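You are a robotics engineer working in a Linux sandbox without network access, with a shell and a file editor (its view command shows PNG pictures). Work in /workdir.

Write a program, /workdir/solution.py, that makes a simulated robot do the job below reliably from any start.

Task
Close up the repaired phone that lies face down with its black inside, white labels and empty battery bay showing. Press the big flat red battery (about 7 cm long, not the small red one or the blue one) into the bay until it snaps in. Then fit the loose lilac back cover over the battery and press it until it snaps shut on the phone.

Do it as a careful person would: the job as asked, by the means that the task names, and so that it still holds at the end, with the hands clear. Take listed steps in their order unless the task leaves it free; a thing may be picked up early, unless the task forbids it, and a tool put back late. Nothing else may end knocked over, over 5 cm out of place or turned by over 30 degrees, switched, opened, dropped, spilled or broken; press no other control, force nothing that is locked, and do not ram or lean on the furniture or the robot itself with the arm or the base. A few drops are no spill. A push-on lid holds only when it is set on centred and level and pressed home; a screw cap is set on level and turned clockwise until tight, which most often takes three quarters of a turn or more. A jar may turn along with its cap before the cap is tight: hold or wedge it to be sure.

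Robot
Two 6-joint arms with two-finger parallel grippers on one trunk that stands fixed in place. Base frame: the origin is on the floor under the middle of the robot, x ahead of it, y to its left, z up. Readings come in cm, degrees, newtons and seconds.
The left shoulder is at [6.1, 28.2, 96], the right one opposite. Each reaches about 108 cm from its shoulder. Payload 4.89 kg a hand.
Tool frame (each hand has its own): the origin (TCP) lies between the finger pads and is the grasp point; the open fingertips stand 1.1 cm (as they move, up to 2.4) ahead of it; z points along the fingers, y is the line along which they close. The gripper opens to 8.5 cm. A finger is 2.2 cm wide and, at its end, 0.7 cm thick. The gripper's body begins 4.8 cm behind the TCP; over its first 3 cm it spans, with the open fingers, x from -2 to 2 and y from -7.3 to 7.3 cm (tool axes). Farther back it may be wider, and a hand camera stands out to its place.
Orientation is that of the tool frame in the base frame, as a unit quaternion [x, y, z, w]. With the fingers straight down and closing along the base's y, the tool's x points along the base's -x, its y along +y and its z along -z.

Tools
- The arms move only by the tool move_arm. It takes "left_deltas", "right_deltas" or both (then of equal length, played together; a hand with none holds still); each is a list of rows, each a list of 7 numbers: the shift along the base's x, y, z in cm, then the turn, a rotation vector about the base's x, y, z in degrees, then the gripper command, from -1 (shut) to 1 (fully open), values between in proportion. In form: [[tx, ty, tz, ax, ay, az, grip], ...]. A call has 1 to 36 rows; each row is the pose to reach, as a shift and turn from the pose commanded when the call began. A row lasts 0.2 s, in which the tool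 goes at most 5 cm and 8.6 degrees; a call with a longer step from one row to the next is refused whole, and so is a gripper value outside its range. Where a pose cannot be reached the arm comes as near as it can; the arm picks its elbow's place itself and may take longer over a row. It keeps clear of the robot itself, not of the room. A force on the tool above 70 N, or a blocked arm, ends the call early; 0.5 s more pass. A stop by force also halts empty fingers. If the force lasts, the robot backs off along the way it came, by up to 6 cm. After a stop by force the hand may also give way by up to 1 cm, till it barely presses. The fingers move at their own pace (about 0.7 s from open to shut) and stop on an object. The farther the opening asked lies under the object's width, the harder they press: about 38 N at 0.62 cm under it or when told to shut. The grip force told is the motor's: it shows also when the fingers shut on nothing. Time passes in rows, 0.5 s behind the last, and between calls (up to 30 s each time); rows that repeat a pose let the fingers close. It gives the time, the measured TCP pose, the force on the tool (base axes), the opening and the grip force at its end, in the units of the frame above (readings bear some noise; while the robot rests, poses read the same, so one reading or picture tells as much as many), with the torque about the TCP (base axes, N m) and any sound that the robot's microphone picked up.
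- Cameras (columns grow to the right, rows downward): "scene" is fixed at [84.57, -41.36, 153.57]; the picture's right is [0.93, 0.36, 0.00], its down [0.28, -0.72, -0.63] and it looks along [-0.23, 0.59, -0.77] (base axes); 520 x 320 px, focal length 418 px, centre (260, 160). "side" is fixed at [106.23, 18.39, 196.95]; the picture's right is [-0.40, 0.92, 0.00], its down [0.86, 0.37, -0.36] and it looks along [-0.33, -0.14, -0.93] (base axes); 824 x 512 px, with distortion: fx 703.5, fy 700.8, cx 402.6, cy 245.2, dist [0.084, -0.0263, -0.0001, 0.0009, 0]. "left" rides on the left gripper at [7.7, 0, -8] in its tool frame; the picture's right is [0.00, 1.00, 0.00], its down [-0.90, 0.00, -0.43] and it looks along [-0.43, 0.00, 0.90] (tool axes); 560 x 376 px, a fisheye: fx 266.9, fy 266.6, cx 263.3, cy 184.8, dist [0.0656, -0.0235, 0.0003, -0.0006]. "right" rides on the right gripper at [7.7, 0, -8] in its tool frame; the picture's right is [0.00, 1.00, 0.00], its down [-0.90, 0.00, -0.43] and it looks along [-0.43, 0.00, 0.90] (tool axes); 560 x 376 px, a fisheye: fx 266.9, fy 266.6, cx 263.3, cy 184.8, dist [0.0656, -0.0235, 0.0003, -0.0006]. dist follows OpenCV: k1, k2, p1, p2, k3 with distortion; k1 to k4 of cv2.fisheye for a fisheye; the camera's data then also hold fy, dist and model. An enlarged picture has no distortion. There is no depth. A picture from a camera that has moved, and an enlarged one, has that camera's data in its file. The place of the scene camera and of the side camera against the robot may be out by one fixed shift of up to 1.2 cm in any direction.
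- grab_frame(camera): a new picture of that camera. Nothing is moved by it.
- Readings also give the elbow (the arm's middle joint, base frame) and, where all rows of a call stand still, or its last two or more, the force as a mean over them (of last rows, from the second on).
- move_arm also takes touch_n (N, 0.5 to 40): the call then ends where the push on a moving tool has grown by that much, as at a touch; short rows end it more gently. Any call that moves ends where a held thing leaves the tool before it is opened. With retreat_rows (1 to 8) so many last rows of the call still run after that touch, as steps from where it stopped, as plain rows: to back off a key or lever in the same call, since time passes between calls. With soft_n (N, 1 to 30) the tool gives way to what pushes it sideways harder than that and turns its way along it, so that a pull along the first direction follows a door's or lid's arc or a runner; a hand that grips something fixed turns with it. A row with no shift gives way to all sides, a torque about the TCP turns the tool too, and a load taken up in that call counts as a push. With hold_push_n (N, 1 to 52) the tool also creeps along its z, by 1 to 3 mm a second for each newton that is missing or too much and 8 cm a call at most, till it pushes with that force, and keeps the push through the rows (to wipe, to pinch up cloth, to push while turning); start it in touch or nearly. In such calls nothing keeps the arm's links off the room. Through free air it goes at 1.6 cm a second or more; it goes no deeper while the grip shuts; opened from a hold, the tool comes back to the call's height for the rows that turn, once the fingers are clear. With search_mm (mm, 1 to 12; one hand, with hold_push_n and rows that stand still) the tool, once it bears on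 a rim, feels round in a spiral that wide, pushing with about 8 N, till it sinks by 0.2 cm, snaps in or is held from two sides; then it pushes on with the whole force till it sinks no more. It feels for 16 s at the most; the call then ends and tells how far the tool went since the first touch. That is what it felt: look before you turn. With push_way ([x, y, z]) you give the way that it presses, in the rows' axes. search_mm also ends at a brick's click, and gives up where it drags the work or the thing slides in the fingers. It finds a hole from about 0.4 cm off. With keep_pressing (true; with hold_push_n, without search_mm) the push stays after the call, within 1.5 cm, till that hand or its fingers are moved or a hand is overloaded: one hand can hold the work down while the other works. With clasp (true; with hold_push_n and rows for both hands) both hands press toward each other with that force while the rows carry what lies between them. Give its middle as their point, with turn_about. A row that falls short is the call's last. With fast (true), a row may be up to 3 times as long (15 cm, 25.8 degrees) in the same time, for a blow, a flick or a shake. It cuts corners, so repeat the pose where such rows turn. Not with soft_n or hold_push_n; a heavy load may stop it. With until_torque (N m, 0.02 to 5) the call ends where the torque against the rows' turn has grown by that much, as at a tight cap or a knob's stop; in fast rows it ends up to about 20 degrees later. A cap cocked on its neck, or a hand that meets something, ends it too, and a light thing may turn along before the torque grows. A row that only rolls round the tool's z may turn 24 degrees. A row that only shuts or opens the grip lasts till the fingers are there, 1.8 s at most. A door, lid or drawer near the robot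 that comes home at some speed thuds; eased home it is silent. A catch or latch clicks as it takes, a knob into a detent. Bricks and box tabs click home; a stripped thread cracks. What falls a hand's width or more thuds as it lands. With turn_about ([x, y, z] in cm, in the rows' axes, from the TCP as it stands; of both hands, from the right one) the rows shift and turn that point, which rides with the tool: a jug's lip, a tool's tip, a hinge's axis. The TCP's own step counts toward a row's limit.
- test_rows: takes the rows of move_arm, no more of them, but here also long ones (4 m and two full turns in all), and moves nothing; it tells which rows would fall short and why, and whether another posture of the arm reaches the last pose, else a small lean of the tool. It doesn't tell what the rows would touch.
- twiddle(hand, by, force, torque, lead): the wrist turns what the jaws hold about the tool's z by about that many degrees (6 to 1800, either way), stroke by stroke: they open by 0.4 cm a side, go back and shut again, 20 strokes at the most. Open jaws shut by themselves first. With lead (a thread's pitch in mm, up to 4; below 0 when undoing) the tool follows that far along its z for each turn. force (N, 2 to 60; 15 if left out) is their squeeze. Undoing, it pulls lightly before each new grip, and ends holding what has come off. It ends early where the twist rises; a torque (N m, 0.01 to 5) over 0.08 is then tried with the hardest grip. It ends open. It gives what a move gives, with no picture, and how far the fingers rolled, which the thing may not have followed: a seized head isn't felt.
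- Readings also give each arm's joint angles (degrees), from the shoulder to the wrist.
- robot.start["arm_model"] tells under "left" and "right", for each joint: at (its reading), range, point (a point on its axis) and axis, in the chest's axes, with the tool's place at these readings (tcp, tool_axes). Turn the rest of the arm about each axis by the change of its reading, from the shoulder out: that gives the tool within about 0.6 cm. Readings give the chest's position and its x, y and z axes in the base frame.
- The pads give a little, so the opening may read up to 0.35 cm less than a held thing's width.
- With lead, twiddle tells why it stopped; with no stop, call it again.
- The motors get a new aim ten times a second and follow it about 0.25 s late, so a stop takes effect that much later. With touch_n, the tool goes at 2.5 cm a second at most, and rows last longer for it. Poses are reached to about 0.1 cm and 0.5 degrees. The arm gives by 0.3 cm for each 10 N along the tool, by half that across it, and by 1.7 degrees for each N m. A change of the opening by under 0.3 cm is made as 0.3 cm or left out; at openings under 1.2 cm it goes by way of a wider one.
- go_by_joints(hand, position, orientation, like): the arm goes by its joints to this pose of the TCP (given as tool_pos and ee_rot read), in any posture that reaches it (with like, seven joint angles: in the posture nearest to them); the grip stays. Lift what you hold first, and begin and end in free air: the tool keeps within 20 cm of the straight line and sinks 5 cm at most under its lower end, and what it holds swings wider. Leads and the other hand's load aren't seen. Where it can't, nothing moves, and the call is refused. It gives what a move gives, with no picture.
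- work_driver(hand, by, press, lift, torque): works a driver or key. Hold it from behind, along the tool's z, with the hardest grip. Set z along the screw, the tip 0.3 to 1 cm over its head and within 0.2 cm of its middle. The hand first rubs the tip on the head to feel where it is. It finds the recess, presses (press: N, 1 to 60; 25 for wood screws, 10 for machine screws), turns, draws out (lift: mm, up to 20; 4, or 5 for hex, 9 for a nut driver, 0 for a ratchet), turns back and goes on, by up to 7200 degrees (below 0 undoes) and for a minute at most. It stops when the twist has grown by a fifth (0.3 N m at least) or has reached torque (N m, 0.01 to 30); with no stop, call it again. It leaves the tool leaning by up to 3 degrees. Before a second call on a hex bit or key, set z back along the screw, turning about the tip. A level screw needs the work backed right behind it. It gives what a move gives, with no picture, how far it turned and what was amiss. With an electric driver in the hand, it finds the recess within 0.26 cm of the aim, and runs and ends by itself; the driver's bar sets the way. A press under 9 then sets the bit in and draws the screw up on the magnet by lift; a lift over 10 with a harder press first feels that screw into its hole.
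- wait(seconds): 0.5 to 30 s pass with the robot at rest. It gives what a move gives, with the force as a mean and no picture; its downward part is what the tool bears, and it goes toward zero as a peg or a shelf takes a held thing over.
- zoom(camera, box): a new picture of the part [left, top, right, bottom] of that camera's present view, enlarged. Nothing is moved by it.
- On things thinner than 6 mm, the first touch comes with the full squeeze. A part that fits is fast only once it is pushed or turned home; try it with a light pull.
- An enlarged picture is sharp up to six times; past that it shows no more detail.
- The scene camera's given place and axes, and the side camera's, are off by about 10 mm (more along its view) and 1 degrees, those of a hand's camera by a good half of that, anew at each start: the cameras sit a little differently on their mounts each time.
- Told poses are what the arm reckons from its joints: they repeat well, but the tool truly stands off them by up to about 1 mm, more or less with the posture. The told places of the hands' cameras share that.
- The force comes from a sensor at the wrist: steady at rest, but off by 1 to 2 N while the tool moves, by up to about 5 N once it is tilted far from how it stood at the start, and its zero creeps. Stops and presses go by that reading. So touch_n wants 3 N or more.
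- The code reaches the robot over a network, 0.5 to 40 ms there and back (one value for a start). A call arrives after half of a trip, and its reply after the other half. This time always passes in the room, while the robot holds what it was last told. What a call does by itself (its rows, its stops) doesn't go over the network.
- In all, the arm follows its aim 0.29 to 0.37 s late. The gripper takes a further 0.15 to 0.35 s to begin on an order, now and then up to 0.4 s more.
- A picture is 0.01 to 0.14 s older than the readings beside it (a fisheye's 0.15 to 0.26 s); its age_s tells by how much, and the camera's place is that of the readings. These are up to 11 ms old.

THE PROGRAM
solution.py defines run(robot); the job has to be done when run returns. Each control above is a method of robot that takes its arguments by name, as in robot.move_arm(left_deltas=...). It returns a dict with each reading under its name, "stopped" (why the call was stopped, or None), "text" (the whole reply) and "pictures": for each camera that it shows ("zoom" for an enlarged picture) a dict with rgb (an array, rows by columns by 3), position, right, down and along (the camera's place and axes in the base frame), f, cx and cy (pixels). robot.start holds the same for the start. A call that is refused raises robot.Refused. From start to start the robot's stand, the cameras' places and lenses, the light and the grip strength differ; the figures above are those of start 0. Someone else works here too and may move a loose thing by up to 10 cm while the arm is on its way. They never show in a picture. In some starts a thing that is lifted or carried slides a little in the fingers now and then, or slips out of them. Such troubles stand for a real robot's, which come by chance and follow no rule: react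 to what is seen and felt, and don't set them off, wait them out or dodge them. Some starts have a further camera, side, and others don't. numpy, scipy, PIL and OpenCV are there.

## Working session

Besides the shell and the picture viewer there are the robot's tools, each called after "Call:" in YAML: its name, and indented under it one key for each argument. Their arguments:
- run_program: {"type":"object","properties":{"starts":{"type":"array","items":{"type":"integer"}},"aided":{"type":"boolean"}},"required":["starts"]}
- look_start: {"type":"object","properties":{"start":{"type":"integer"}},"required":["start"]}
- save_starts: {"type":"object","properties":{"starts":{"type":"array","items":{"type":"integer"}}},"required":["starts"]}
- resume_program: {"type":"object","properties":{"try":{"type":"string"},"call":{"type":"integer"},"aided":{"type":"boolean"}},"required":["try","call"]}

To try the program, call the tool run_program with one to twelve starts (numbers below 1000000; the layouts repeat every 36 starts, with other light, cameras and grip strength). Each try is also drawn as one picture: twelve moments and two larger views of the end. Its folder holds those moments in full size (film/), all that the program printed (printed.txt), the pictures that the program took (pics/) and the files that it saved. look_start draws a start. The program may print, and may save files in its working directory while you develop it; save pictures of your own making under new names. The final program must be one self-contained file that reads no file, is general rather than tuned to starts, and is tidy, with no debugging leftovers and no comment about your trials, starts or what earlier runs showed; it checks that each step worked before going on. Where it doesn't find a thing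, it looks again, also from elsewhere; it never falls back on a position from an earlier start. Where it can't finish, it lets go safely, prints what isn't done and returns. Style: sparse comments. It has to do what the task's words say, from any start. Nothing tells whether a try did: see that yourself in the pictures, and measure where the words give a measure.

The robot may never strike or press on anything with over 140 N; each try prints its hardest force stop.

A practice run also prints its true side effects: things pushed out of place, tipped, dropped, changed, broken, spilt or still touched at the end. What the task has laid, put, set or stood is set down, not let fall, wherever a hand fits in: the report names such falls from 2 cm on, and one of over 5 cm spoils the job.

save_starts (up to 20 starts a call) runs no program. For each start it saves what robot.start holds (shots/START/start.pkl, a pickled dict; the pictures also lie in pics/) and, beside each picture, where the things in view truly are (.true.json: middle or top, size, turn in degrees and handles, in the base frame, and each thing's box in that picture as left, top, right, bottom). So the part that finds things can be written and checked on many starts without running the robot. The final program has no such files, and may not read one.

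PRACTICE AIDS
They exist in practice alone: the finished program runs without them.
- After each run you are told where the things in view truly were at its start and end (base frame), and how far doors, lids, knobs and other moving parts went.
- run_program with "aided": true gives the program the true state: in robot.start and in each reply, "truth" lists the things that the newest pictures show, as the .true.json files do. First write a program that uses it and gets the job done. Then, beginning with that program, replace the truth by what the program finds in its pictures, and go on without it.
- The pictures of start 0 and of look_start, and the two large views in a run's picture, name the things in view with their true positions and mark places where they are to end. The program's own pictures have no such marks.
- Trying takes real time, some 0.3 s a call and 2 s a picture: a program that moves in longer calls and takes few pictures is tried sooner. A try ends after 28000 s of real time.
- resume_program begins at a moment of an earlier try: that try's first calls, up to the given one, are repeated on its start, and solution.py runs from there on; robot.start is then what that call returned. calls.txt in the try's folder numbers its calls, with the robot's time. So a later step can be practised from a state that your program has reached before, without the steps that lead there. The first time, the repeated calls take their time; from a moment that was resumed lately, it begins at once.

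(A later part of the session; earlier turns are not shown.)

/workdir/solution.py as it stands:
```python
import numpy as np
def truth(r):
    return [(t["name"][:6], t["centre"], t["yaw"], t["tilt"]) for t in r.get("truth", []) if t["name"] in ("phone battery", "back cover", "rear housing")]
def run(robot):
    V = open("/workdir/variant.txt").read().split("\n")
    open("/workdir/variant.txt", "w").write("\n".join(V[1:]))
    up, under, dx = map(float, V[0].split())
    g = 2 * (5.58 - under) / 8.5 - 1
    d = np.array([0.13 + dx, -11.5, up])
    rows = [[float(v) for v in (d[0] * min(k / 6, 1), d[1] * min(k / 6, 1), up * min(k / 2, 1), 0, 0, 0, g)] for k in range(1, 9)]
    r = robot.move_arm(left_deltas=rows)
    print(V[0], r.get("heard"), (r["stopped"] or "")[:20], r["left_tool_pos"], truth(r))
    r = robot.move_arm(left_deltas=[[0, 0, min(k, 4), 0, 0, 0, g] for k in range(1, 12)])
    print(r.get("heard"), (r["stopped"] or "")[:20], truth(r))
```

```bash
cd /workdir && cat build.sh && wc -l core.py arm.py job.py dbg.py && cat core.py
```

```text
#!/bin/sh
cd /workdir
if [ "$1" = final ]; then cat core.py arm.py job.py | grep -v '# dbg$' > solution.py; else cat core.py arm.py job.py dbg.py $1 > solution.py; fi
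python3 -m py_compile solution.py && wc -l solution.py
  338 core.py
  154 arm.py
  263 job.py
   33 dbg.py
  788 total
"""Snap the red battery into the open phone, then snap the back cover on.

Lengths are in cm. Poses are 4x4 matrices in the base frame. A part's own frame lies in the middle of
its underside: x along it toward the phone's speaker end, y across it, z up.
"""
import cv2
import numpy as np
from scipy.ndimage import gaussian_filter1d, map_coordinates
from scipy.optimize import least_squares
from scipy.spatial.transform import Rotation

inv = np.linalg.inv
norm = np.linalg.norm

OPEN = 8.5
CARRY_HEIGHT = 1.9
LOOKOUTS = [(82, 4), (82, 24), (68, 14), (86, 14)]
ATTEMPTS = 20


# ---------------------------------------------------------------- geometry

def pose(position=(0, 0, 0), turn=(0, 0, 0)):
    """Pose from a position and a rotation vector in degrees."""
    T = np.eye(4)
    T[:3, :3] = Rotation.from_rotvec(turn, degrees=True).as_matrix()
    T[:3, 3] = position
    return T


def turn_of(T):
    return Rotation.from_matrix(T[:3, :3]).as_rotvec(degrees=True)


def apply(T, points):
    return np.asarray(points, float) @ T[:3, :3].T + T[:3, 3]


def shifted(T, shift):
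    return pose(shift) @ T


def heading_of(T):
    return np.degrees(np.arctan2(T[1, 0], T[0, 0]))


def slope_of(T):
    return np.degrees(np.arccos(np.clip(T[2, 2], -1, 1)))


def levelled(T, height):
    return pose((*T[:2, 3], height), (0, 0, heading_of(T)))


def tool_pose(position, heading, lean=0.0):
    """Fingers down, the camera on the side of heading, the fingers leaning toward that side."""
    return pose(position, (0, 0, heading)) @ pose(turn=(0, -lean, 0)) @ pose(turn=(180, 0, 0))


def fingertip(opening):
    """The fingertips' edge that a lean brings lowest, in the tool frame; it swings forward as the jaws close."""
    return np.array([-1.1, 0, np.sqrt(5.715 ** 2 - (opening / 2 - 0.55) ** 2) - 3.275])


def tip_pose(position, stance, opening):
    """The pose of the tool, turned as stance, that has that edge at position."""
    return pose(position) @ stance @ pose(-fingertip(opening))


# ---------------------------------------------------------------- cameras

class View:
    """A hand camera's picture; mount corrects the camera's told pose."""

    def __init__(self, picture, mount):
        self.rgb = picture["rgb"]
        self.size = np.array(self.rgb.shape[1::-1])
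        self.focal = np.array([picture["f"], picture.get("fy", picture["f"])])
        self.centre = np.array([picture["cx"], picture["cy"]]) - 0.5
        self.fisheye = picture["dist"] if picture.get("model") == "fisheye" else None
        axes = np.column_stack([picture["right"], picture["down"], picture["along"]])
        self.told = pose(picture["position"], Rotation.from_matrix(axes).as_rotvec(degrees=True))
        self.pose = self.told @ mount
        self.hidden = np.zeros(self.rgb.shape[:2], np.uint8)

    def _bend(self, angle):
        return angle * np.polyval([*self.fisheye[::-1], 1], angle ** 2)

    def project(self, points):
        p = apply(inv(self.pose), points)
        if self.fisheye is None:
            return self.centre + self.focal * p[..., :2] / np.maximum(p[..., 2:], 1e-3)
        r = norm(p[..., :2], axis=-1, keepdims=True) + 1e-9
        return self.centre + self.focal * p[..., :2] / r * self._bend(np.minimum(np.arctan2(r, p[..., 2:]), 1.5))

    def rays(self, pixels):
        """Unit rays of a fisheye picture, in the camera's frame."""
        q = (pixels - self.centre) / self.focal
        r = norm(q, axis=1, keepdims=True) + 1e-9
        angles = np.linspace(0, 1.5, 600)
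        angle = np.interp(r, self._bend(angles), angles)
        return np.hstack([np.sin(angle) * q / r, np.cos(angle)])

    def hide(self, corners):
        """Leave out what lies behind the body with these corners."""
        cv2.fillConvexPoly(self.hidden, cv2.convexHull(np.clip(self.project(corners), -2e4, 2e4).astype(np.int32)), 1)

    def shows(self, pixels, margin=4):
        near = np.clip(pixels, margin, self.size - 1 - margin)
        return np.all(near == pixels, axis=-1) & (self.hidden[near[..., 1].astype(int), near[..., 0].astype(int)] == 0)

    def channel(self, name, gamma=1.0):
        r, g, b = np.moveaxis(255 * (self.rgb.astype(np.float32) / 255) ** gamma, -1, 0)
        return {"redness": r - g, "green": g, "blue": b}[name]


def features(view):
    grey = cv2.createCLAHE(3.0, (8, 6)).apply(cv2.cvtColor(view.rgb, cv2.COLOR_RGB2GRAY))
    keys, words = cv2.SIFT_create(2500, contrastThreshold=0.02, enable_precise_upscale=True).detectAndCompute(grey, None)
    return np.array([k.pt for k in keys]), words


def shared_rays(a, b, seen_a, seen_b):
    """Rays to the features in both views, without those that ride along with the camera."""
    pairs = cv2.BFMatcher().knnMatch(seen_a[1], seen_b[1], k=2)
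    i, j = np.array([(m.queryIdx, m.trainIdx) for m, n in pairs if m.distance < 0.8 * n.distance]).reshape(-1, 2).T
    moved = norm(seen_a[0][i] - seen_b[0][j], axis=1) > 5
    return a.rays(seen_a[0][i[moved]]), b.rays(seen_b[0][j[moved]])


def transfer_error(Ta, Tb, rays_a, rays_b, height):
    """Angle (radians) by which rays miss each other if their features lie on a level plane."""
    d = rays_a @ Ta[:3, :3].T
    points = Ta[:3, 3] + d * (height - Ta[2, 3]) / np.minimum(d[:, 2:], -0.05)
    p = apply(inv(Tb), points)
    return p / norm(p, axis=1, keepdims=True) - rays_b


def calibrate(views):
    """The camera's mounting error and the bench's height, from the bench's grain in several views.

    The first two views differ by a shift alone. Also gives the number of features that agree.
    """
    seen = [features(v) for v in views]
    links = [(a, b, *shared_rays(views[a], views[b], seen[a], seen[b]))
             for b in range(len(views)) for a in range(b)]

    def errors(x, links):
        mount = pose(x[:3], x[3:6])
        return [transfer_error(views[a].told @ mount, views[b].told @ mount, p, q, x[6]) for a, b, p, q in links]

    heights = views[0].told[2, 3] - np.arange(12, 60, 0.25)
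    votes = [np.exp(-(norm(errors([0] * 6 + [z], links[:1])[0], axis=1) / 0.015) ** 2).sum() for z in heights]
    x = np.array([0.0] * 6 + [heights[np.argmax(votes)]])
    for gate in (0.15, 0.04, 0.012, 0.006):
        near = [norm(e, axis=1) < gate for e in errors(x, links)]
        kept = [(a, b, p[k], q[k]) for (a, b, p, q), k in zip(links, near)]
        x = least_squares(lambda y: np.r_[np.vstack(errors(y, kept)).ravel() * 4 / gate, y[:6] / 0.7], x,
                          loss="cauchy").x
    return pose(x[:3], x[3:6]), x[6], [int(k.sum()) for k in near]


# ---------------------------------------------------------------- the parts' looks

def rectangle(x0, x1, y0, y1, z, radius=0.0, spacing=0.15):
    """Rows of point and outward normal round a rectangle with rounded corners."""
    rows, inset = [], max(radius, 0.12)
    for x in np.arange(x0 + inset, x1 - inset, spacing):
        rows += [(x, y0, z, 0, -1, 0), (x, y1, z, 0, 1, 0)]
    for y in np.arange(y0 + inset, y1 - inset, spacing):
        rows += [(x0, y, z, -1, 0, 0), (x1, y, z, 1, 0, 0)]
    return np.array(rows)


def circle(x, y, z, radius, count=16):
    a = np.linspace(0, 2 * np.pi, count, endpoint=False)
    normals = np.column_stack([np.cos(a), np.sin(a), 0 * a])
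    return np.hstack([[x, y, z] + radius * normals, normals])


class Edges:
    """Edge points of a part; sign is 1 where the inside is the brighter in that channel."""

    def __init__(self, rows, channel, sign=1, outline=False):
        self.points, self.normals = rows[:, :3], rows[:, 3:]
        self.channel, self.sign, self.outline = channel, sign, outline

    def moved(self, shift):
        return Edges(np.hstack([self.points + shift, self.normals]), self.channel, self.sign, self.outline)


class Part:
    """patches paint the part from above, for the coarse search: (x0, x1, y0, y1, shade)."""

    def __init__(self, name, size, channel, ground, patches, edges, lies_flat=False):
        self.name, self.edges, self.lies_flat = name, edges, lies_flat
        self.length, self.width, self.height = size
        self.channel, self.ground, self.patches = channel, ground, patches

    def corners(self, T, margin=0.0):
        x, y = self.length / 2 + margin, self.width / 2 + margin
        return apply(T, [(a * x, b * y, z) for a in (-1, 1) for b in (-1, 1) for z in (0, self.height)])

    def template(self, cell, heading):
        half = np.abs(self.corners(pose(turn=(0, 0, heading)), 1.0)).max(axis=0)[:2]
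        n = np.ceil(half / cell).astype(int)
        x, y = np.mgrid[-n[0]:n[0] + 1, -n[1]:n[1] + 1] * cell
        c, s = np.cos(np.radians(heading)), np.sin(np.radians(heading))
        x, y = c * x + s * y, c * y - s * x
        image = np.full(x.shape, self.ground, np.float32)
        for x0, x1, y0, y1, shade in self.patches:
            image[(x > x0) & (x < x1) & (y > y0) & (y < y1)] = shade
        mask = (abs(x) < self.length / 2 + 1.0) & (abs(y) < self.width / 2 + 1.0)
        return cv2.GaussianBlur(image, (0, 0), 0.8), mask.astype(np.float32)


BATTERY_LABEL = (2.243, 3.014, -0.239, 1.97)
BATTERY = Part("battery", (7.1, 4.77, 0.49), "redness", 0.0,
               [(-3.55, 3.55, -2.375, 2.375, 1.0), (*BATTERY_LABEL, 0.0), (-2.9, -2.2, -1.6, 1.6, 0.4)],
               [Edges(rectangle(-3.55, 3.55, -2.375, 2.375, 0.48, spacing=0.2), "redness", outline=True),
                Edges(rectangle(*BATTERY_LABEL, 0.51, spacing=0.1), "green"),
                Edges(rectangle(-0.987, 0.428, -0.936, 0.936, 0.51, radius=0.2), "green")])

GRILLE = (4.0, 4.895, -1.065, 0.69)
COVER = Part("cover", (12.86, 5.58, 0.48), "blue", 0.0,
             [(-6.43, 6.43, -2.785, 2.785, 1.0), (*GRILLE, 0.4)],
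             [Edges(rectangle(-6.43, 6.43, -2.785, 2.785, 0.47, radius=0.8, spacing=0.2), "blue", outline=True),
              Edges(np.array([(x, y, 0.48, n, 0, 0) for x, n in ((4.0, -1), (4.895, 1)) for y in np.linspace(-0.99, 0.615, 7)]
                             + [(x, y, 0.48, 0, n, 0) for y, n in ((-1.065, -1), (0.69, 1)) for x in (4.12, 4.45, 4.78)]), "blue", -1)])

BAY_LABELS = [(-0.408, 2.916, -1.827, 1.827), (-3.397, -0.997, 0.398, 1.797), (-3.397, -0.997, -1.797, -0.398)]
SCREWS = Edges(np.vstack([circle(x, y, 1.07, 0.155) for x in (-5.842, 5.842) for y in (-2.147, 2.147)]), "green")
PHONE = Part("phone", (12.6, 5.4, 1.44), "green", 0.4,
             [(-6.3, 6.3, -2.7, 2.7, 0.0), (*BAY_LABELS[0], 1.0), (*BAY_LABELS[1], 0.6), (*BAY_LABELS[2], 0.6),
              (-5.85, -4.75, -0.81, 1.59, 0.4)],
             [Edges(np.vstack([rectangle(*r, 0.95, spacing=0.2) for r in BAY_LABELS]), "green"), SCREWS],
             lies_flat=True)

BAY = (-0.38, 0, 0.97)
LOADED_PHONE = Part("phone", (12.6, 5.4, 1.44), "redness", 0.0,
                    [(x0 + BAY[0], x1 + BAY[0], *rest) for x0, x1, *rest in BATTERY.patches],
                    [edges.moved(BAY) for edges in BATTERY.edges] + [SCREWS], lies_flat=True)


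def candidates(view, part, bench, count=3, cell=0.25):
    """Poses at which the view, redrawn from above, looks most like the part."""
    z = bench + part.height
    reach = min(1.8 * (view.pose[2, 3] - z), 45)
    origin = view.pose[:2, 3] - reach
    x, y = np.mgrid[:2 * reach:cell, :2 * reach:cell]
    pixels = view.project(np.stack([x + origin[0], y + origin[1], np.full_like(x, z)], -1)).astype(np.float32)
    image = cv2.remap(cv2.GaussianBlur(view.channel(part.channel), (0, 0), 1.0), pixels[..., 0], pixels[..., 1],
                      cv2.INTER_LINEAR, borderMode=cv2.BORDER_REPLICATE)
    best, best_heading = np.zeros(image.shape), np.zeros(image.shape)
    for heading in range(0, 360, 5):
        template, mask = part.template(cell, heading)
        template = (template - (template * mask).sum() / mask.sum()) * mask
        mean = cv2.filter2D(image, -1, mask / mask.sum())
        spread = np.maximum(cv2.filter2D(image * image, -1, mask / mask.sum()) - mean * mean, 0)
        score = cv2.filter2D(image, -1, template) / (norm(template) * np.sqrt(mask.sum() * (spread + 60)))
        best_heading[score > best] = heading
        best = np.maximum(best, score)
    best[~view.shows(pixels)] = 0
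    found = []
    for _ in range(count):
        i = np.unravel_index(best.argmax(), best.shape)
        if best[i] > 0.4:
            found.append(pose((x[i] + origin[0], y[i] + origin[1], bench), (0, 0, best_heading[i])))
        best[np.hypot(x - x[i], y - y[i]) < 4] = 0
    return found


def find_edges(view, image, edges, T, span):
    """The strongest step of the right sign across each edge point, within span (cm)."""
    points, normals = apply(T, edges.points), edges.normals @ T[:3, :3].T
    pixels = view.project(points)
    along = view.project(points + 0.02 * np.cross(T[:3, 2], normals)) - pixels
    along /= norm(along, axis=1, keepdims=True)
    across = along[:, ::-1] * [1, -1]
    scale = np.sum((view.project(points + 0.02 * normals) - pixels) * across, axis=1) / 0.02
    across *= np.sign(scale)[:, None]
    usable = view.shows(pixels)
    if edges.outline:  # where a side face shows, the outline is not the top's edge
        usable &= np.sum((view.pose[:3, 3] - points) * normals, axis=1) < 0.3
    steps = np.arange(-1, 1.001, 0.025)[None] * (span * abs(scale)[:, None] + 2)
    samples = (pixels[:, None, None] + steps[..., None, None] * across[:, None, None]
               + np.array([-1, 0, 1])[:, None] * along[:, None, None])
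    profile = map_coordinates(image, [samples[..., 1], samples[..., 0]], order=1, mode="nearest").mean(axis=2)
    pitch = steps[:, 1] - steps[:, 0]
    slope = -edges.sign * gaussian_filter1d(profile, max(0.8 / np.median(pitch), 0.7), order=1, mode="nearest") / pitch[:, None]
    k = slope[:, 1:-1].argmax(axis=1) + 1
    a, b, c = (slope[np.arange(len(k)), k + d] for d in (-1, 0, 1))
    peak = (b >= a) & (b >= c) & (b > 1.0)
    offset = steps[np.arange(len(k)), k] + pitch * np.clip(0.5 * (c - a) / np.maximum(2 * b - a - c, 1e-6), -1, 1)
    good = usable & peak & (b > 0.25 * np.median(b[usable]) if usable.any() else False)
    return edges.points[good], (pixels + offset[:, None] * across)[good], across[good], abs(scale[good]), usable.sum()


def fit(view, part, guess, span=0.4, give=1.0):
    """Refine a pose on the part's edges, sought within span (cm) at first.

    give is how far the height may be off the guess. Also gives the share of edge points that agree,
    for each set of edges that is in view.
    """
    images = {e.channel: cv2.GaussianBlur(view.channel(e.channel, 2.2), (0, 0), 0.6) for e in part.edges}
    tilt = 0.02 if part.lies_flat else 10
    loose = np.array([10, 10, give, tilt, tilt, 100])
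    x = np.zeros(6)
    for span in [s for s in (0.8, 0.55, 0.4, 0.2, 0.1, 0.06) if s <= span]:
        found = [find_edges(view, images[e.channel], e, guess @ pose(x[:3], x[3:]), span) for e in part.edges]
        points, pixels, across, scale = (np.concatenate([f[k] for f in found]) for k in range(4))
        if len(points) < 20:
            return guess, np.zeros(1)

        def misses(y):
            return np.sum((view.project(apply(guess @ pose(y[:3], y[3:]), points)) - pixels) * across, axis=1) / scale

        for _ in range(4):
            weight = 1 / np.sqrt(1 + (misses(x) / (span / 5)) ** 2) / (span / 2)
            x = least_squares(lambda y: np.r_[misses(y) * weight, y / loose], x, method="lm").x
    agree = np.split(abs(misses(x)) < 0.02 + 0.4 / scale, np.cumsum([len(f[0]) for f in found])[:-1])
    shares = [a.sum() / f[4] for a, f, e in zip(agree, found, part.edges) if f[4] > 0.25 * len(e.points)]
    return guess @ pose(x[:3], x[3:]), np.array(shares or [0.0])


def recognise(view, part, guess, bench):
    """The pose of the part near guess, either way round, on the bench or on the phone; else None."""
    sight = (view.pose[:3, 3] - guess[:3, 3]) / (view.pose[2, 3] - guess[2, 3])
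    best, best_share = None, 0.55
    for span, rise in ((0.4, 0), (0.8, 0), (0.8, 0.7), (0.8, 1.4)):
        for turn in (0, 180):
            T, shares = fit(view, part, shifted(guess, rise * sight) @ pose(turn=(0, 0, turn)), span)
            log("  fit", part.name, span, rise, turn, show(T), shares)  # dbg
            if shares.min() > best_share and len(shares) > 1 and -0.8 < T[2, 3] - bench < 3 and slope_of(T) < 45:
                best, best_share = T, shares.min()
            if best_share > 0.8:
                return best
    return best
```

```bash
cd /workdir && cat arm.py && cat dbg.py && cat sm.sh lg.py pv.py
```

```text
# ---------------------------------------------------------------- arms

class Trouble(Exception):
    """A step went wrong; a new attempt may mend it."""


class Stuck(Exception):
    """The job can't be finished."""


class Arm:
    """One arm and its camera. aim is the pose last commanded."""

    def __init__(self, robot, name):
        self.robot, self.name = robot, name
        self.side = 1 if name == "left" else -1
        self.base = np.add(robot.start["arm_model"][name]["point"][0], robot.start["chest position"])
        self.state = robot.start
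        self.aim = self.home = self.pose
        self.opening = OPEN
        self.snaps = 0
        self.mount, self.bench = np.eye(4), None
        self.lens = View(robot.start["pictures"][name], self.mount)
        self.told_camera = inv(self.pose) @ self.lens.told

    @property
    def pose(self):
        turn = Rotation.from_quat(self.state[self.name + "_ee_rot"]).as_rotvec(degrees=True)
        return pose(self.state[self.name + "_tool_pos"], turn)

    @property
    def camera(self):
        return self.pose @ self.told_camera @ self.mount

    @property
    def width(self):
        return self.state[self.name + "_width"]

    @property
    def push(self):
        return self.state[self.name + "_contact_force"][2]

    @property
    def holding(self):
        return self.width > self.opening + 0.3 and self.state[self.name + "_gripper_force"] > 8

    def row(self, T, share=1.0):
        shift, turn = T[:3, 3] - self.aim[:3, 3], turn_of(T @ inv(self.aim))
        return [float(v) for v in (*shift * share, *turn * share, 2 * self.opening / OPEN - 1)]

    def go(self, T, step=4.0, rest=2, **options):
        """Move in a straight line, step cm a row. Gives why the move was stopped, if it was."""
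        whole = np.array(self.row(T))
        count = int(np.clip(np.ceil(max(norm(whole[:3]) / step, norm(whole[3:6]) / 8)), 1, 36 - rest))
        rows = [self.row(T, min(k / count, 1)) for k in range(1, count + rest + 1)]
        self.state = self.robot.move_arm(**{self.name + "_deltas": rows}, **options)
        self.snaps += "snap" in str(self.state.get("heard"))
        stopped = self.state["stopped"]
        if not stopped:
            self.aim = T
        elif "on the row's line" in stopped:
            share = (self.pose[:3, 3] - self.aim[:3, 3]) @ whole[:3] / max(whole[:3] @ whole[:3], 1e-9)
            self.aim = pose(self.aim[:3, 3] + share * whole[:3], share * whole[3:6]) @ pose(turn=turn_of(self.aim))
        else:
            self.aim = self.pose
        return stopped

    def move(self, T, step=4.0, rest=2):
        stopped = self.go(T, step, rest)
        if stopped:
            raise Trouble(stopped)

    def rise(self, height):
        return self.go(shifted(self.aim, (0, 0, height)), step=2)

    def lower(self, depth, step=0.1):
        """Go down by depth at the most. Gives whether the tool touched something."""
        return bool(self.go(shifted(self.aim, (0, 0, -depth)), step, rest=0, touch_n=4)) or self.push > 3

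    def set_jaws(self, opening):
        self.opening = opening
        self.go(self.aim, rest=5)

    def reaches(self, poses, spare=1.5):
        """Whether the arm gets to all these poses with some stretch to spare."""
        rows = []
        for T in poses:
            out = (T[:3, 3] - self.base) * [1, 1, 0]
            rows.append(self.row(shifted(T, spare * out / norm(out))))
        return "every row is in reach" in self.robot.test_rows(**{self.name + "_deltas": rows})["text"]

    def let_go(self):
        """Set down whatever is held, and open the fingers above everything."""
        if self.holding:
            self.lower(self.aim[2, 3] - self.bench)
            self.set_jaws(min(self.width + 1.5, OPEN))
        if self.bench is not None and self.aim[2, 3] < self.bench + 6:
            self.rise(self.bench + 9 - self.aim[2, 3])
        if self.opening < OPEN:
            self.set_jaws(OPEN)

    def withdraw(self):
        self.let_go()
        self.go(self.home)

    def picture(self):
        return View(self.robot.grab_frame(camera=self.name)["pictures"][self.name], self.mount)

    def close_up(self, points):
        """An enlarged view of the points."""
        self.lens.pose = self.camera
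        pixels = np.clip(self.lens.project(points), 0, self.lens.size)
        low, high = np.floor(pixels.min(axis=0)), np.ceil(pixels.max(axis=0))
        if min(high - low) < 12:
            return self.picture()
        box = [int(v) for v in (*low, *high)]
        return View(self.robot.zoom(camera=self.name, box=box)["pictures"]["zoom"], self.mount)

    def survey(self):
        """Calibrate the camera on the bench, seen from several sides."""
        inward = 180 + 90 * self.side
        for x in (76, 70, 79):
            views = []
            for ahead, y, z, heading, lean in ((0, 32, 99, 180, 0), (0, 18, 99, 180, 0),
                                               (4, 22, 97, inward, 20), (4, 20, 89, inward, 0)):
                self.move(tool_pose((x + ahead, y * self.side, z), heading, lean))
                views.append(self.picture())
            mount, bench, counts = calibrate(views)
            log(self.name, "survey", mount[:3, 3], turn_of(mount), round(bench, 2), counts)  # dbg
            if sorted(counts)[1] >= 15:
                self.mount, self.bench = mount, bench
                return
        raise Stuck(f"the {self.name} camera doesn't make out the bench")

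    def take_bench(self, seen, felt):
        """Bring the heights that the camera gives into line with a touch on the bench."""
        self.mount = self.mount @ inv(self.camera) @ shifted(self.camera, (0, 0, felt - seen))
        self.bench = felt

    def examine(self, part, guess, behind=None):
        view = self.close_up(part.corners(guess, 1.0))
        if behind is not None:
            view.hide(behind)
        return recognise(view, part, guess, self.bench)

    def spot(self, part, behind=None):
        """The part's pose, if the camera shows it from where it is."""
        for guess in candidates(self.picture(), part, self.bench):
            T = self.examine(part, guess, behind)
            if T is not None:
                return T
        return None


import pickle, time
np.set_printoptions(precision=3, suppress=True, linewidth=200)
class Spy:
    def __init__(s, robot):
        s.r, s.log, s.n, s.t, s.last = robot, [], 0, 0, robot.start
        s.start, s.Refused = robot.start, robot.Refused
    def __getattr__(s, name):
        def call(**kw):
            r = getattr(s.r, name)(**kw); s.n += 1
            s.t = r.get("t", s.t)
            if "truth" in r: s.last = r
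            s.log.append((name, kw, r))
            return r
        return call
def show(T): return "%s h%.2f s%.2f" % (T[:3, 3], heading_of(T), slope_of(T))
LINES = []
SPY = None
def log(*a): LINES.append(("%3d %5.1f " % (SPY.n, SPY.t) if SPY else "") + " ".join(str(x) for x in a))
def tr(step):
    n = "rear housing" if step is None else "phone battery" if step.part is BATTERY else "back cover"
    return [(t["centre"], t["yaw"], t["tilt"]) for t in SPY.last.get("truth", []) if t["name"] == n] or ""
_run, _print = run, print
def print(*a):
    log("PRINT", *a); _print(*a)
def run(robot):
    global SPY
    SPY = Spy(robot)
    try: _run(SPY)
    finally:
        pickle.dump(SPY.log, open("log.pkl", "wb"))
        open("trace.txt", "w").write("\n".join(LINES) + "\n")
#!/bin/sh
for d in /workdir/runs/$1*; do echo "== $d"; grep -v "  fit\|  screws" $d/trace.txt | cut -c1-${2:-170}; done
import pickle,sys,glob
d=glob.glob(f'runs/{sys.argv[1]}*')[0]; a,b=int(sys.argv[2]),int(sys.argv[3])
L=pickle.load(open(d+'/log.pkl','rb'))
for n,(name,kw,r) in enumerate(L,1):
    if not a<=n<=b: continue
    arm='left' if 'left_deltas' in kw else 'right'
    ex=[l[:110] for l in r["text"].split("\n") if not l.startswith(("left","right","chest","t:"))]
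    tr=[(t["name"][:7],t["centre"],t["yaw"],t["tilt"]) for t in r.get("truth",[]) if t["name"] in sys.argv[4:]]
    if name=='move_arm': print(n,r['t'],arm[0],r[arm+'_tool_pos'],r[arm+'_width'],r[arm+'_gripper_force'],r[arm+'_contact_force'],ex,tr)
    else: print(n,name,tr)
import sys,pickle,glob,cv2,numpy as np
d=glob.glob(f'runs/{sys.argv[1]}*')[0]; L=pickle.load(open(d+'/log.pkl','rb')); o=[]
for n in map(int,sys.argv[2:]):
    name,kw,r=L[n-1]
    i=r['pictures']['zoom' if name=='zoom' else kw['camera']]['rgb'][...,::-1]
    c=np.zeros((560,560,3),np.uint8); c[:i.shape[0],:i.shape[1]]=i[:560,:560]; cv2.putText(c,str(n),(5,18),0,.6,(0,255,255),1); o.append(c)
k=min(3,len(o))
while len(o)%k: o.append(o[0]*0)
cv2.imwrite('m1.png',np.vstack([np.hstack(o[j:j+k]) for j in range(0,len(o),k)]))
```

```bash
cd /workdir && cat job.py && ls
```

```text
# ---------------------------------------------------------------- the job

class Step:
    """How a part goes onto its host, the phone as it looks by then.

    grip_height is that of the fingertips over the part's underside. The underside has entered its seat
    when it is less than entered above the bench, and lies in it when it is less than lying above it.
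    """

    def __init__(self, part, host, seat, grip_height, entered, lying):
        self.part, self.host, self.seat = part, host, pose(seat)
        self.grip_height, self.entered, self.lying = grip_height, entered, lying

    def grip(self, stance):
        """The tool's pose in the frame of the gripped part."""
        return tip_pose((-0.35 * stance[0, 0], 0, self.grip_height), stance, self.part.width)

    def heights(self, T, bench):
        return self.part.corners(T)[::2, 2] - bench

    def lies_in_seat(self, T, bench):
        heights = self.heights(T, bench)
        return self.seat[2, 3] - 0.35 < heights.min() and heights.max() < self.lying


STEPS = [Step(BATTERY, PHONE, BAY, grip_height=0.17, entered=1.4, lying=1.2),
         Step(COVER, LOADED_PHONE, (0, 0, 1.09), grip_height=0.07, entered=1.37, lying=1.37)]


class Job:
    def __init__(self, robot):
        self.robot = robot
        self.arms = [Arm(robot, "right"), Arm(robot, "left")]
        self.phone = None
        self.undone = list(STEPS)

    def do(self):
        self.phone = self.find(PHONE)
        places = [self.find(step.part) for step in STEPS]
        for step, T in zip(STEPS, places):
            self.install(step, T)
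            self.undone.remove(step)

    def use(self, arm):
        """Make this the working arm; the other one stays out of the way."""
        if arm is not self.arm:
            self.arm.withdraw()
            self.arm = arm
        if arm.bench is None:
            arm.survey()

    def find(self, part):
        T = None if self.arm.bench is None else self.arm.spot(part)
        for arm in sorted(self.arms, key=lambda a: a is not self.arm):
            for x, y in LOOKOUTS:
                if T is None:
                    self.use(arm)
                    arm.move(tool_pose((x, y * arm.side, arm.bench + 18), 180, -15))
                    T = arm.spot(part)
        if T is None:
            raise Stuck(f"the {part.name} is not to be seen")
        log("found", part.name, show(T))  # dbg
        return T

    def install(self, step, T):
        """Bring the part, last seen at T, into its seat and snap it in."""
        self.arms.sort(key=lambda arm: norm(T[:3, 3] - arm.base))
        for arm in self.arms:
            arm.snaps = 0
        for _ in range(ATTEMPTS):
            try:
                T = self.find(step.part) if T is None else T
                stance = self.choose_stance(step, T)
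                expected, T = T, self.look_down_on(step, T, stance)
                if np.abs(step.part.corners(T) - step.part.corners(expected)).max() > 1.5:
                    continue
                if step.lies_in_seat(T, self.arm.bench) and self.press(step, T, stance):
                    return
                T = self.place(step, self.pick(step, T, stance))
            except (Trouble, self.robot.Refused) as trouble:
                print(f"{step.part.name}: {trouble}")
                self.arm.let_go()
                T = None
        raise Stuck(f"the {step.part.name} won't snap in")

    def choose_stance(self, step, T):
        """Take the arm and the least lean of the fingers that reach both the part and its seat."""
        seat = self.phone @ step.seat
        for arm in self.arms:
            heading = 0 if seat[:2, 0] @ (seat[:2, 3] - arm.base[:2]) > 0 else 180
            for lean in (15, 20, 25, 30, 35):
                stance = tool_pose((0, 0, 0), heading, lean)
                poses = [shifted(place @ step.grip(stance), (0, 0, z)) for place in (T, seat) for z in (5, 0)]
                if arm.reaches(poses):
                    self.use(arm)
                    log("stance", arm.name, heading, lean)  # dbg
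                    return stance
        raise Stuck(f"the {step.part.name} or its seat is out of reach")

    def look_down_on(self, step, T, stance):
        self.arm.opening = step.part.width + 1.7
        self.arm.move(shifted(T @ step.grip(stance), (0, 0, 4)))
        T = self.arm.examine(step.part, T)
        if T is None:
            raise Trouble("it is not where it was")
        log("above", show(T), "heights", step.heights(T, self.arm.bench), tr(step))  # dbg
        return T

    def pick(self, step, T, stance):
        """Take the part by its long sides and lift it. Gives the tool's pose in its frame."""
        arm, part = self.arm, step.part
        on_bench = T[2, 3] < arm.bench + 0.6 and slope_of(T) < 2
        T = levelled(T, T[2, 3]) if on_bench else T
        target = T @ step.grip(stance)
        if step.heights(T, arm.bench).min() > 0.6 and part.width < PHONE.width:
            sunk = arm.bench + PHONE.height - apply(target, fingertip(part.width))[2]
            target = shifted(target, (0, 0, max(sunk, 0)))
        arm.move(shifted(target, (0, 0, 2)), rest=0)
        if on_bench:
            touched = arm.lower(3.6, step=0.2)
            felt = apply(arm.pose, fingertip(arm.width))[2]
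            log("bench seen %.2f felt %.2f" % (T[2, 3], felt), touched)  # dbg
            if not touched or abs(felt - T[2, 3]) > 0.6:
                raise Trouble("the fingers don't find the bench beside it")
            arm.take_bench(T[2, 3], felt)
            T, target = (shifted(X, (0, 0, felt - T[2, 3])) for X in (T, target))
            arm.move(target, rest=0)
        elif arm.lower(2, step=0.2) and arm.pose[2, 3] > target[2, 3] + 0.2:
            raise Trouble("something is in the fingers' way")
        arm.set_jaws(part.width - 0.8)
        self.check_held(part)
        hold = inv(T) @ arm.aim
        self.carry(part, levelled(T, arm.bench + CARRY_HEIGHT) @ hold, step=1)
        T = self.see_held(part, hold)[1]
        log("lifted", show(T), arm.width)  # dbg
        return inv(T) @ arm.aim

    def check_held(self, part):
        if not self.arm.holding or abs(self.arm.width - part.width) > 0.35:
            raise Trouble("the fingers don't hold it")

    def carry(self, part, T, step=2, rest=2):
        self.arm.move(T, step, rest)
        self.check_held(part)

    def see_held(self, part, hold):
        guess = self.arm.pose @ inv(hold)
        view = self.arm.close_up(PHONE.corners(guess, 0.8))
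        T, shares = fit(view, part, guess)
        if shares.min() < 0.55:
            T = recognise(view, part, guess, self.arm.bench)
        if T is None:
            raise Trouble("it has shifted in the fingers")
        return view, T

    def sight_phone(self, step, hold):
        """Measure the phone past the held part, and seek it nearby if it has been moved."""
        arm, way = self.arm, np.sign(hold[0, 0])
        for back in (5.5, -3, 14, 5.5):
            T = levelled(self.phone, arm.bench + CARRY_HEIGHT) @ pose((-way * back, 0, 0))
            if not arm.reaches([T @ hold], spare=0.3):
                continue
            self.carry(step.part, T @ hold)
            behind = step.part.corners(T, 0.4)
            phone = arm.examine(step.host, self.phone, behind)
            phone = arm.spot(step.host, behind) if phone is None else phone
            if phone is not None:
                log("phone", show(phone), "z %.2f" % (phone[2, 3] - arm.bench), tr(None))  # dbg
                moved = np.abs(PHONE.corners(phone) - PHONE.corners(self.phone)).max()
                self.phone = phone
                return moved < 1.5
        raise Trouble("the phone is not to be seen")

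    def line_up(self, step, hold):
        """Hold the part just above its seat. Gives the tool's pose in the part's frame."""
        arm, part = self.arm, step.part
        height = arm.bench + PHONE.height + 0.2
        aim = levelled(self.phone @ step.seat, height) @ hold
        for _ in range(4):
            if not arm.reaches([aim], spare=0.3):
                raise Trouble("its seat is out of reach in this grip")
            # The arm stops a little short, and alike each time if it always comes the same way.
            self.carry(part, shifted(aim, (0, 0, 0.3) - 0.6 * np.sign(hold[0, 0]) * self.phone[:3, 0]), rest=0)
            self.carry(part, aim)
            T = self.see_over_phone(step, hold)
            hold = inv(T) @ aim
            hover = levelled(self.phone @ step.seat, height)
            miss = inv(hover) @ T
            log(" hover", show(miss))  # dbg
            if abs(heading_of(miss)) > 0.5 or slope_of(miss) > 1:
                aim = hover @ hold
            elif np.any(abs(miss[:3, 3]) > (0.05, 0.04, 0.15)):
                aim = shifted(aim, 0.8 * (hover[:3, 3] - T[:3, 3]))
            else:
                break
        return hold

    def see_over_phone(self, step, hold):
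        """The held part's pose; the phone's is refined where its screws show past the part."""
        view, T = self.see_held(step.part, hold)
        view.hide(step.part.corners(T, 0.2))
        phone, shares = fit(view, PHONE, self.phone, span=0.2, give=0.02)
        if shares.min() > 0.6:
            log("  screws", show(inv(self.phone) @ phone), shares)  # dbg
            self.phone = phone
        return T

    def place(self, step, hold):
        """Lower the held part into its seat and release it. Gives where it should lie."""
        arm = self.arm
        for _ in range(5):
            if not self.sight_phone(step, hold):
                continue
            hold = self.line_up(step, hold)
            arm.lower(1.2)
            self.check_held(step.part)
            T = self.see_over_phone(step, hold)
            log(" touch", show(inv(self.phone @ step.seat) @ T), "heights", step.heights(T, arm.bench), "tool %.2f" % (arm.pose @ inv(hold))[2, 3])  # dbg
            if step.heights(T, arm.bench).max() < step.entered:
                arm.set_jaws(step.part.width + 1.7)
                return self.phone @ step.seat
            hold = inv(T) @ arm.aim
            self.carry(step.part, levelled(T, arm.bench + CARRY_HEIGHT) @ hold, step=1, rest=0)
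        raise Trouble("it doesn't enter its seat")

    def press(self, step, T, stance):
        """Press with the shut fingers, ever harder, until the snap is heard. Gives whether the part is fast."""
        arm, part = self.arm, step.part
        arm.set_jaws(0)
        for along in (0, -0.3, 0.3):
            top = levelled(T, T[2, 3]) @ tip_pose((along * part.length, 0, part.height), stance, 0)
            arm.move(shifted(top, (0, 0, 0.6)))
            if not arm.lower(1.4):
                raise Trouble("the fingers don't meet it")
            for _ in range(12):
                if arm.snaps or arm.push > 40 or arm.go(shifted(arm.aim, (0, 0, -0.25)), rest=1):
                    break
            log(" press", along, arm.state[arm.name + "_contact_force"], "snaps", arm.snaps)  # dbg
            arm.go(shifted(top, (0, 0, 4 if arm.snaps else 0.6)), step=1)
            if arm.snaps:
                break
        else:
            raise Trouble("no snap is heard")
        arm.set_jaws(part.width + 1.7)
        T = self.look_down_on(step, T, stance)
        self.phone = levelled(T, T[2, 3]) @ inv(step.seat)
        return step.lies_in_seat(T, arm.bench)


def run(robot):
    job = Job(robot)
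    try:
        job.do()
    except (Stuck, Trouble, robot.Refused) as reason:
        print(f"Stopped: {reason}.")
    job.arm.withdraw()
    if job.undone:
        print("Not done: snapping in the " + " and the ".join(step.part.name for step in job.undone) + ".")
    else:
        print("Done: the battery and the cover have snapped in.")
__pycache__
an.py
arm.py
arm_v0.py
ba.py
ba2.py
ba3.py
base0.py
build.sh
core.py
core_v0.py
dbg.py
exp1.py
exp2.py
exp3.py
exp4.py
exp5.py
exp6.py
exp7.py
fitm.py
geo.py
geo2.py
he_battery.pkl
he_cover.pkl
he_phone.pkl
job.py
lg.py
lib0.py
m1.png
m2.png
mont.py
pics
pv.py
runs
shots
sm.sh
solution.py
start0
survey.py
t1.py
t2.py
t3.py
tile.py
variant.txt
```

```bash
cd /workdir && ./build.sh && ls runs | tail -8
```

```text
788 solution.py
017_start6
017_start7
017_start8
017_start9
018_start2
019_start2
020_start2
021_start2
```

Call:
run_program:
  starts: [10,11,12,13,14,15,16,17]
  aided: true

```text
start 10: the program ran to its end; ended at 128 s after 98 calls; force stops 0; side effects: none; picture: runs/022_start10/film.png
truly, at the start (base frame, cm): rear housing middle [89.0, 5.0, 79.1], turned -90.0 degrees; phone battery middle [89.0, -12.0, 78.2], turned -90.0 degrees
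truly, at the end (base frame, cm): rear housing middle [89.0, 5.0, 79.1], turned -90.0 degrees; housing screw middle [86.8, -0.9, 78.8], turned -90.0 degrees
truly, parts that move: station heat knob turns from -120 (shut) to 120 (open) degrees: -120 at the start, -120 to -120 on the way, -120 at the end; station power switch turns from -10 (shut) to 10 (open) degrees: -10 at the start, -10 to -10 on the way, -10 at the end
Done: the battery and the cover have snapped in.

start 11: the program ran to its end; ended at 131 s after 102 calls; force stops 0; side effects: none; picture: runs/022_start11/film.png
truly, at the start (base frame, cm): rear housing middle [89.0, 0.0, 79.1], turned -90.0 degrees; back cover middle [89.0, 17.0, 78.2], turned -90.0 degrees; phone battery middle [89.0, -17.0, 78.2], turned -90.0 degrees; keypad phone middle [89.0, 0.0, 78.4], turned -90.0 degrees
truly, at the end (base frame, cm): rear housing middle [89.1, -0.1, 79.1], turned -90.0 degrees; housing screw middle [86.9, 5.8, 78.8], turned -90.0 degrees; housing screw middle [91.2, 5.8, 78.8], turned -90.0 degrees; back cover middle [89.1, -0.1, 79.3], turned -90.0 degrees; phone battery middle [89.1, -0.5, 79.2], turned -90.0 degrees; keypad phone middle [89.1, -0.1, 78.4], turned -90.0 degrees
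truly, parts that move: station heat knob turns from -120 (shut) to 120 (open) degrees: -120 at the start, -120 to -120 on the way, -120 at the end; station power switch turns from -10 (shut) to 10 (open) degrees: -10 at the start, -10 to -10 on the way, -10 at the end
Done: the battery and the cover have snapped in.

start 12: the program ran to its end; ended at 130 s after 98 calls; force stops 0; side effects: none; picture: runs/022_start12/film.png
truly, at the start (base frame, cm): rear housing middle [84.0, 5.0, 79.1], turned -90.0 degrees; back cover middle [84.0, 22.0, 78.2], turned -90.0 degrees; earphone bud middle [104.6, 52.1, 107.8], turned -91.0 degrees; USB cable plug middle [106.8, 52.8, 89.8], turned -92.0 degrees; phone battery middle [84.0, -12.0, 78.2], turned -90.0 degrees; USB cable middle [107.0, 53.2, 111.8]; earphone middle [105.0, 52.5, 119.2]; USB cable middle [108.9, 53.8, 110.1]
truly, at the end (base frame, cm): rear housing middle [84.1, 5.0, 79.1], turned -90.0 degrees; earphone bud middle [104.6, 52.1, 107.8], turned -91.0 degrees; charging socket middle [100.5, 34.5, 78.1], turned -80.0 degrees; USB cable plug middle [106.8, 52.8, 89.8], turned -92.0 degrees; housing screw middle [81.9, -0.9, 78.8], turned -90.0 degrees; USB cable middle [107.0, 53.2, 111.8]; earphone middle [105.0, 52.5, 119.2]; back cover middle [84.1, 5.0, 79.3], turned -90.0 degrees; USB cable middle [108.9, 53.8, 110.1]; phone battery middle [84.1, 4.6, 79.2], turned -90.0 degrees
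truly, parts that move: station heat knob turns from -120 (shut) to 120 (open) degrees: -120 at the start, -120 to -120 on the way, -120 at the end; station power switch turns from -10 (shut) to 10 (open) degrees: -10 at the start, -10 to -10 on the way, -10 at the end
Done: the battery and the cover have snapped in.

start 13: the program ran to its end; ended at 136 s after 106 calls; force stops 0; side effects: none; picture: runs/022_start13/film.png
truly, at the start (base frame, cm): rear housing middle [89.0, 5.0, 79.1], turned -90.0 degrees; phone battery middle [89.0, -12.0, 78.2], turned -90.0 degrees; speaker board middle [102.5, -40.0, 78.1], turned -90.0 degrees; soldering iron middle [106.5, -27.4, 81.1], turned 0.0 degrees; iron rest middle [106.5, -26.5, 80.0], turned -90.0 degrees; back cover middle [89.0, 22.0, 78.2], turned -90.0 degrees
truly, at the end (base frame, cm): rear housing middle [88.9, 4.9, 79.1], turned -90.0 degrees; speaker board middle [102.5, -40.0, 78.1], turned -90.0 degrees; soldering iron middle [106.5, -27.4, 81.1], turned 0.0 degrees; iron rest middle [106.5, -26.5, 80.0], turned -90.0 degrees; housing screw middle [86.8, -0.9, 78.8], turned -90.0 degrees; housing screw middle [91.1, -0.9, 78.8], turned -90.0 degrees
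truly, parts that move: station heat knob turns from -120 (shut) to 120 (open) degrees: -120 at the start, -120 to -120 on the way, -120 at the end; station power switch turns from -10 (shut) to 10 (open) degrees: -10 at the start, -10 to -10 on the way, -10 at the end
Done: the battery and the cover have snapped in.

start 14: the program ran to its end; ended at 146 s after 110 calls; force stops 0; side effects: none; picture: runs/022_start14/film.png
truly, at the start (base frame, cm): rear housing middle [89.0, 0.0, 79.1], turned -90.0 degrees; phone battery middle [89.0, -17.0, 78.2], turned -90.0 degrees; keypad phone middle [89.0, 0.0, 78.4], turned -90.0 degrees
truly, at the end (base frame, cm): rear housing middle [89.0, 0.2, 79.1], turned -89.0 degrees; phone battery middle [89.0, -0.2, 79.2], turned -90.0 degrees; back cover middle [89.0, 0.2, 79.3], turned -89.0 degrees; keypad phone middle [89.0, 0.2, 78.4], turned -89.0 degrees
truly, parts that move: station heat knob turns from -120 (shut) to 120 (open) degrees: -120 at the start, -120 to -120 on the way, -120 at the end; station power switch turns from -10 (shut) to 10 (open) degrees: -10 at the start, -10 to -10 on the way, -10 at the end
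battery: stopped in row 7 (right hand): the held thing left the tool; the commanded pose is now the measured one
Done: the battery and the cover have snapped in.

start 15: the program ran to its end; ended at 200 s after 163 calls; force stops 0; side effects: none; picture: runs/022_start15/film.png
truly, at the start (base frame, cm): rear housing middle [84.0, 5.0, 79.1], turned -90.0 degrees; back cover middle [84.0, 22.0, 78.2], turned -90.0 degrees; phone battery middle [84.0, -12.0, 78.2], turned -90.0 degrees; keypad phone middle [84.0, 5.0, 78.4], turned -90.0 degrees; charging socket middle [100.5, 34.5, 78.1], turned -80.0 degrees
truly, at the end (base frame, cm): rear housing middle [84.0, 5.0, 79.1], turned -90.0 degrees; back cover middle [84.0, 5.0, 79.3], turned -90.0 degrees; phone battery middle [84.0, 4.6, 79.2], turned -90.0 degrees; keypad phone middle [84.0, 5.0, 78.4], turned -90.0 degrees; charging socket middle [100.5, 34.5, 78.1], turned -80.0 degrees
truly, parts that move: station heat knob turns from -120 (shut) to 120 (open) degrees: -120 at the start, -120 to -120 on the way, -120 at the end; station power switch turns from -10 (shut) to 10 (open) degrees: -10 at the start, -10 to -10 on the way, -10 at the end
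battery: stopped in row 5 (right hand): the held thing left the tool; the commanded pose is now the measured one
battery: stopped in row 6 (right hand): the held thing left the tool; the commanded pose is now the measured one
battery: stopped in row 3 (right hand): the held thing left the tool; the commanded pose is now the measured one
cover: stopped in row 6 (left hand): the held thing left the tool; the commanded pose is now the measured one
Done: the battery and the cover have snapped in.

start 16: the program ran to its end; ended at 133 s after 102 calls; force stops 0; side effects: none; picture: runs/022_start16/film.png
truly, at the start (base frame, cm): rear housing middle [89.0, 5.0, 79.1], turned -90.0 degrees; phone battery middle [89.0, -12.0, 78.2], turned -90.0 degrees; keypad phone middle [89.0, 5.0, 78.4], turned -90.0 degrees; back cover middle [89.0, 22.0, 78.2], turned -90.0 degrees; soldering iron middle [106.5, -27.4, 81.1], turned 0.0 degrees; iron rest middle [106.5, -26.5, 80.0], turned -90.0 degrees
truly, at the end (base frame, cm): rear housing middle [89.0, 5.0, 79.1], turned -90.0 degrees; housing screw middle [86.9, -0.9, 78.8], turned -90.0 degrees; housing screw middle [91.2, -0.9, 78.8], turned -90.0 degrees; phone battery middle [89.0, 4.6, 79.2], turned -90.0 degrees; back cover middle [89.0, 5.0, 79.3], turned -90.0 degrees; keypad phone middle [89.0, 5.0, 78.4], turned -90.0 degrees; soldering iron middle [106.5, -27.4, 81.1], turned 0.0 degrees; iron rest middle [106.5, -26.5, 80.0], turned -90.0 degrees
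truly, parts that move: station heat knob turns from -120 (shut) to 120 (open) degrees: -120 at the start, -120 to -120 on the way, -120 at the end; station power switch turns from -10 (shut) to 10 (open) degrees: -10 at the start, -10 to -10 on the way, -10 at the end
Done: the battery and the cover have snapped in.

start 17: the program ran to its end; ended at 130 s after 94 calls; force stops 0; side effects: none; picture: runs/022_start17/film.png
truly, at the start (base frame, cm): rear housing middle [89.0, 0.0, 79.1], turned -90.0 degrees; phone battery middle [89.0, -17.0, 78.2], turned -90.0 degrees
truly, at the end (base frame, cm): rear housing middle [89.1, 0.0, 79.1], turned -90.0 degrees; phone battery middle [89.1, -0.4, 79.2], turned -90.0 degrees; housing screw middle [86.9, 5.8, 78.8], turned -90.0 degrees; back cover middle [89.1, 0.0, 79.3], turned -90.0 degrees
truly, parts that move: station heat knob turns from -120 (shut) to 120 (open) degrees: -120 at the start, -120 to -120 on the way, -120 at the end; station power switch turns from -10 (shut) to 10 (open) degrees: -10 at the start, -10 to -10 on the way, -10 at the end
Done: the battery and the cover have snapped in.
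```

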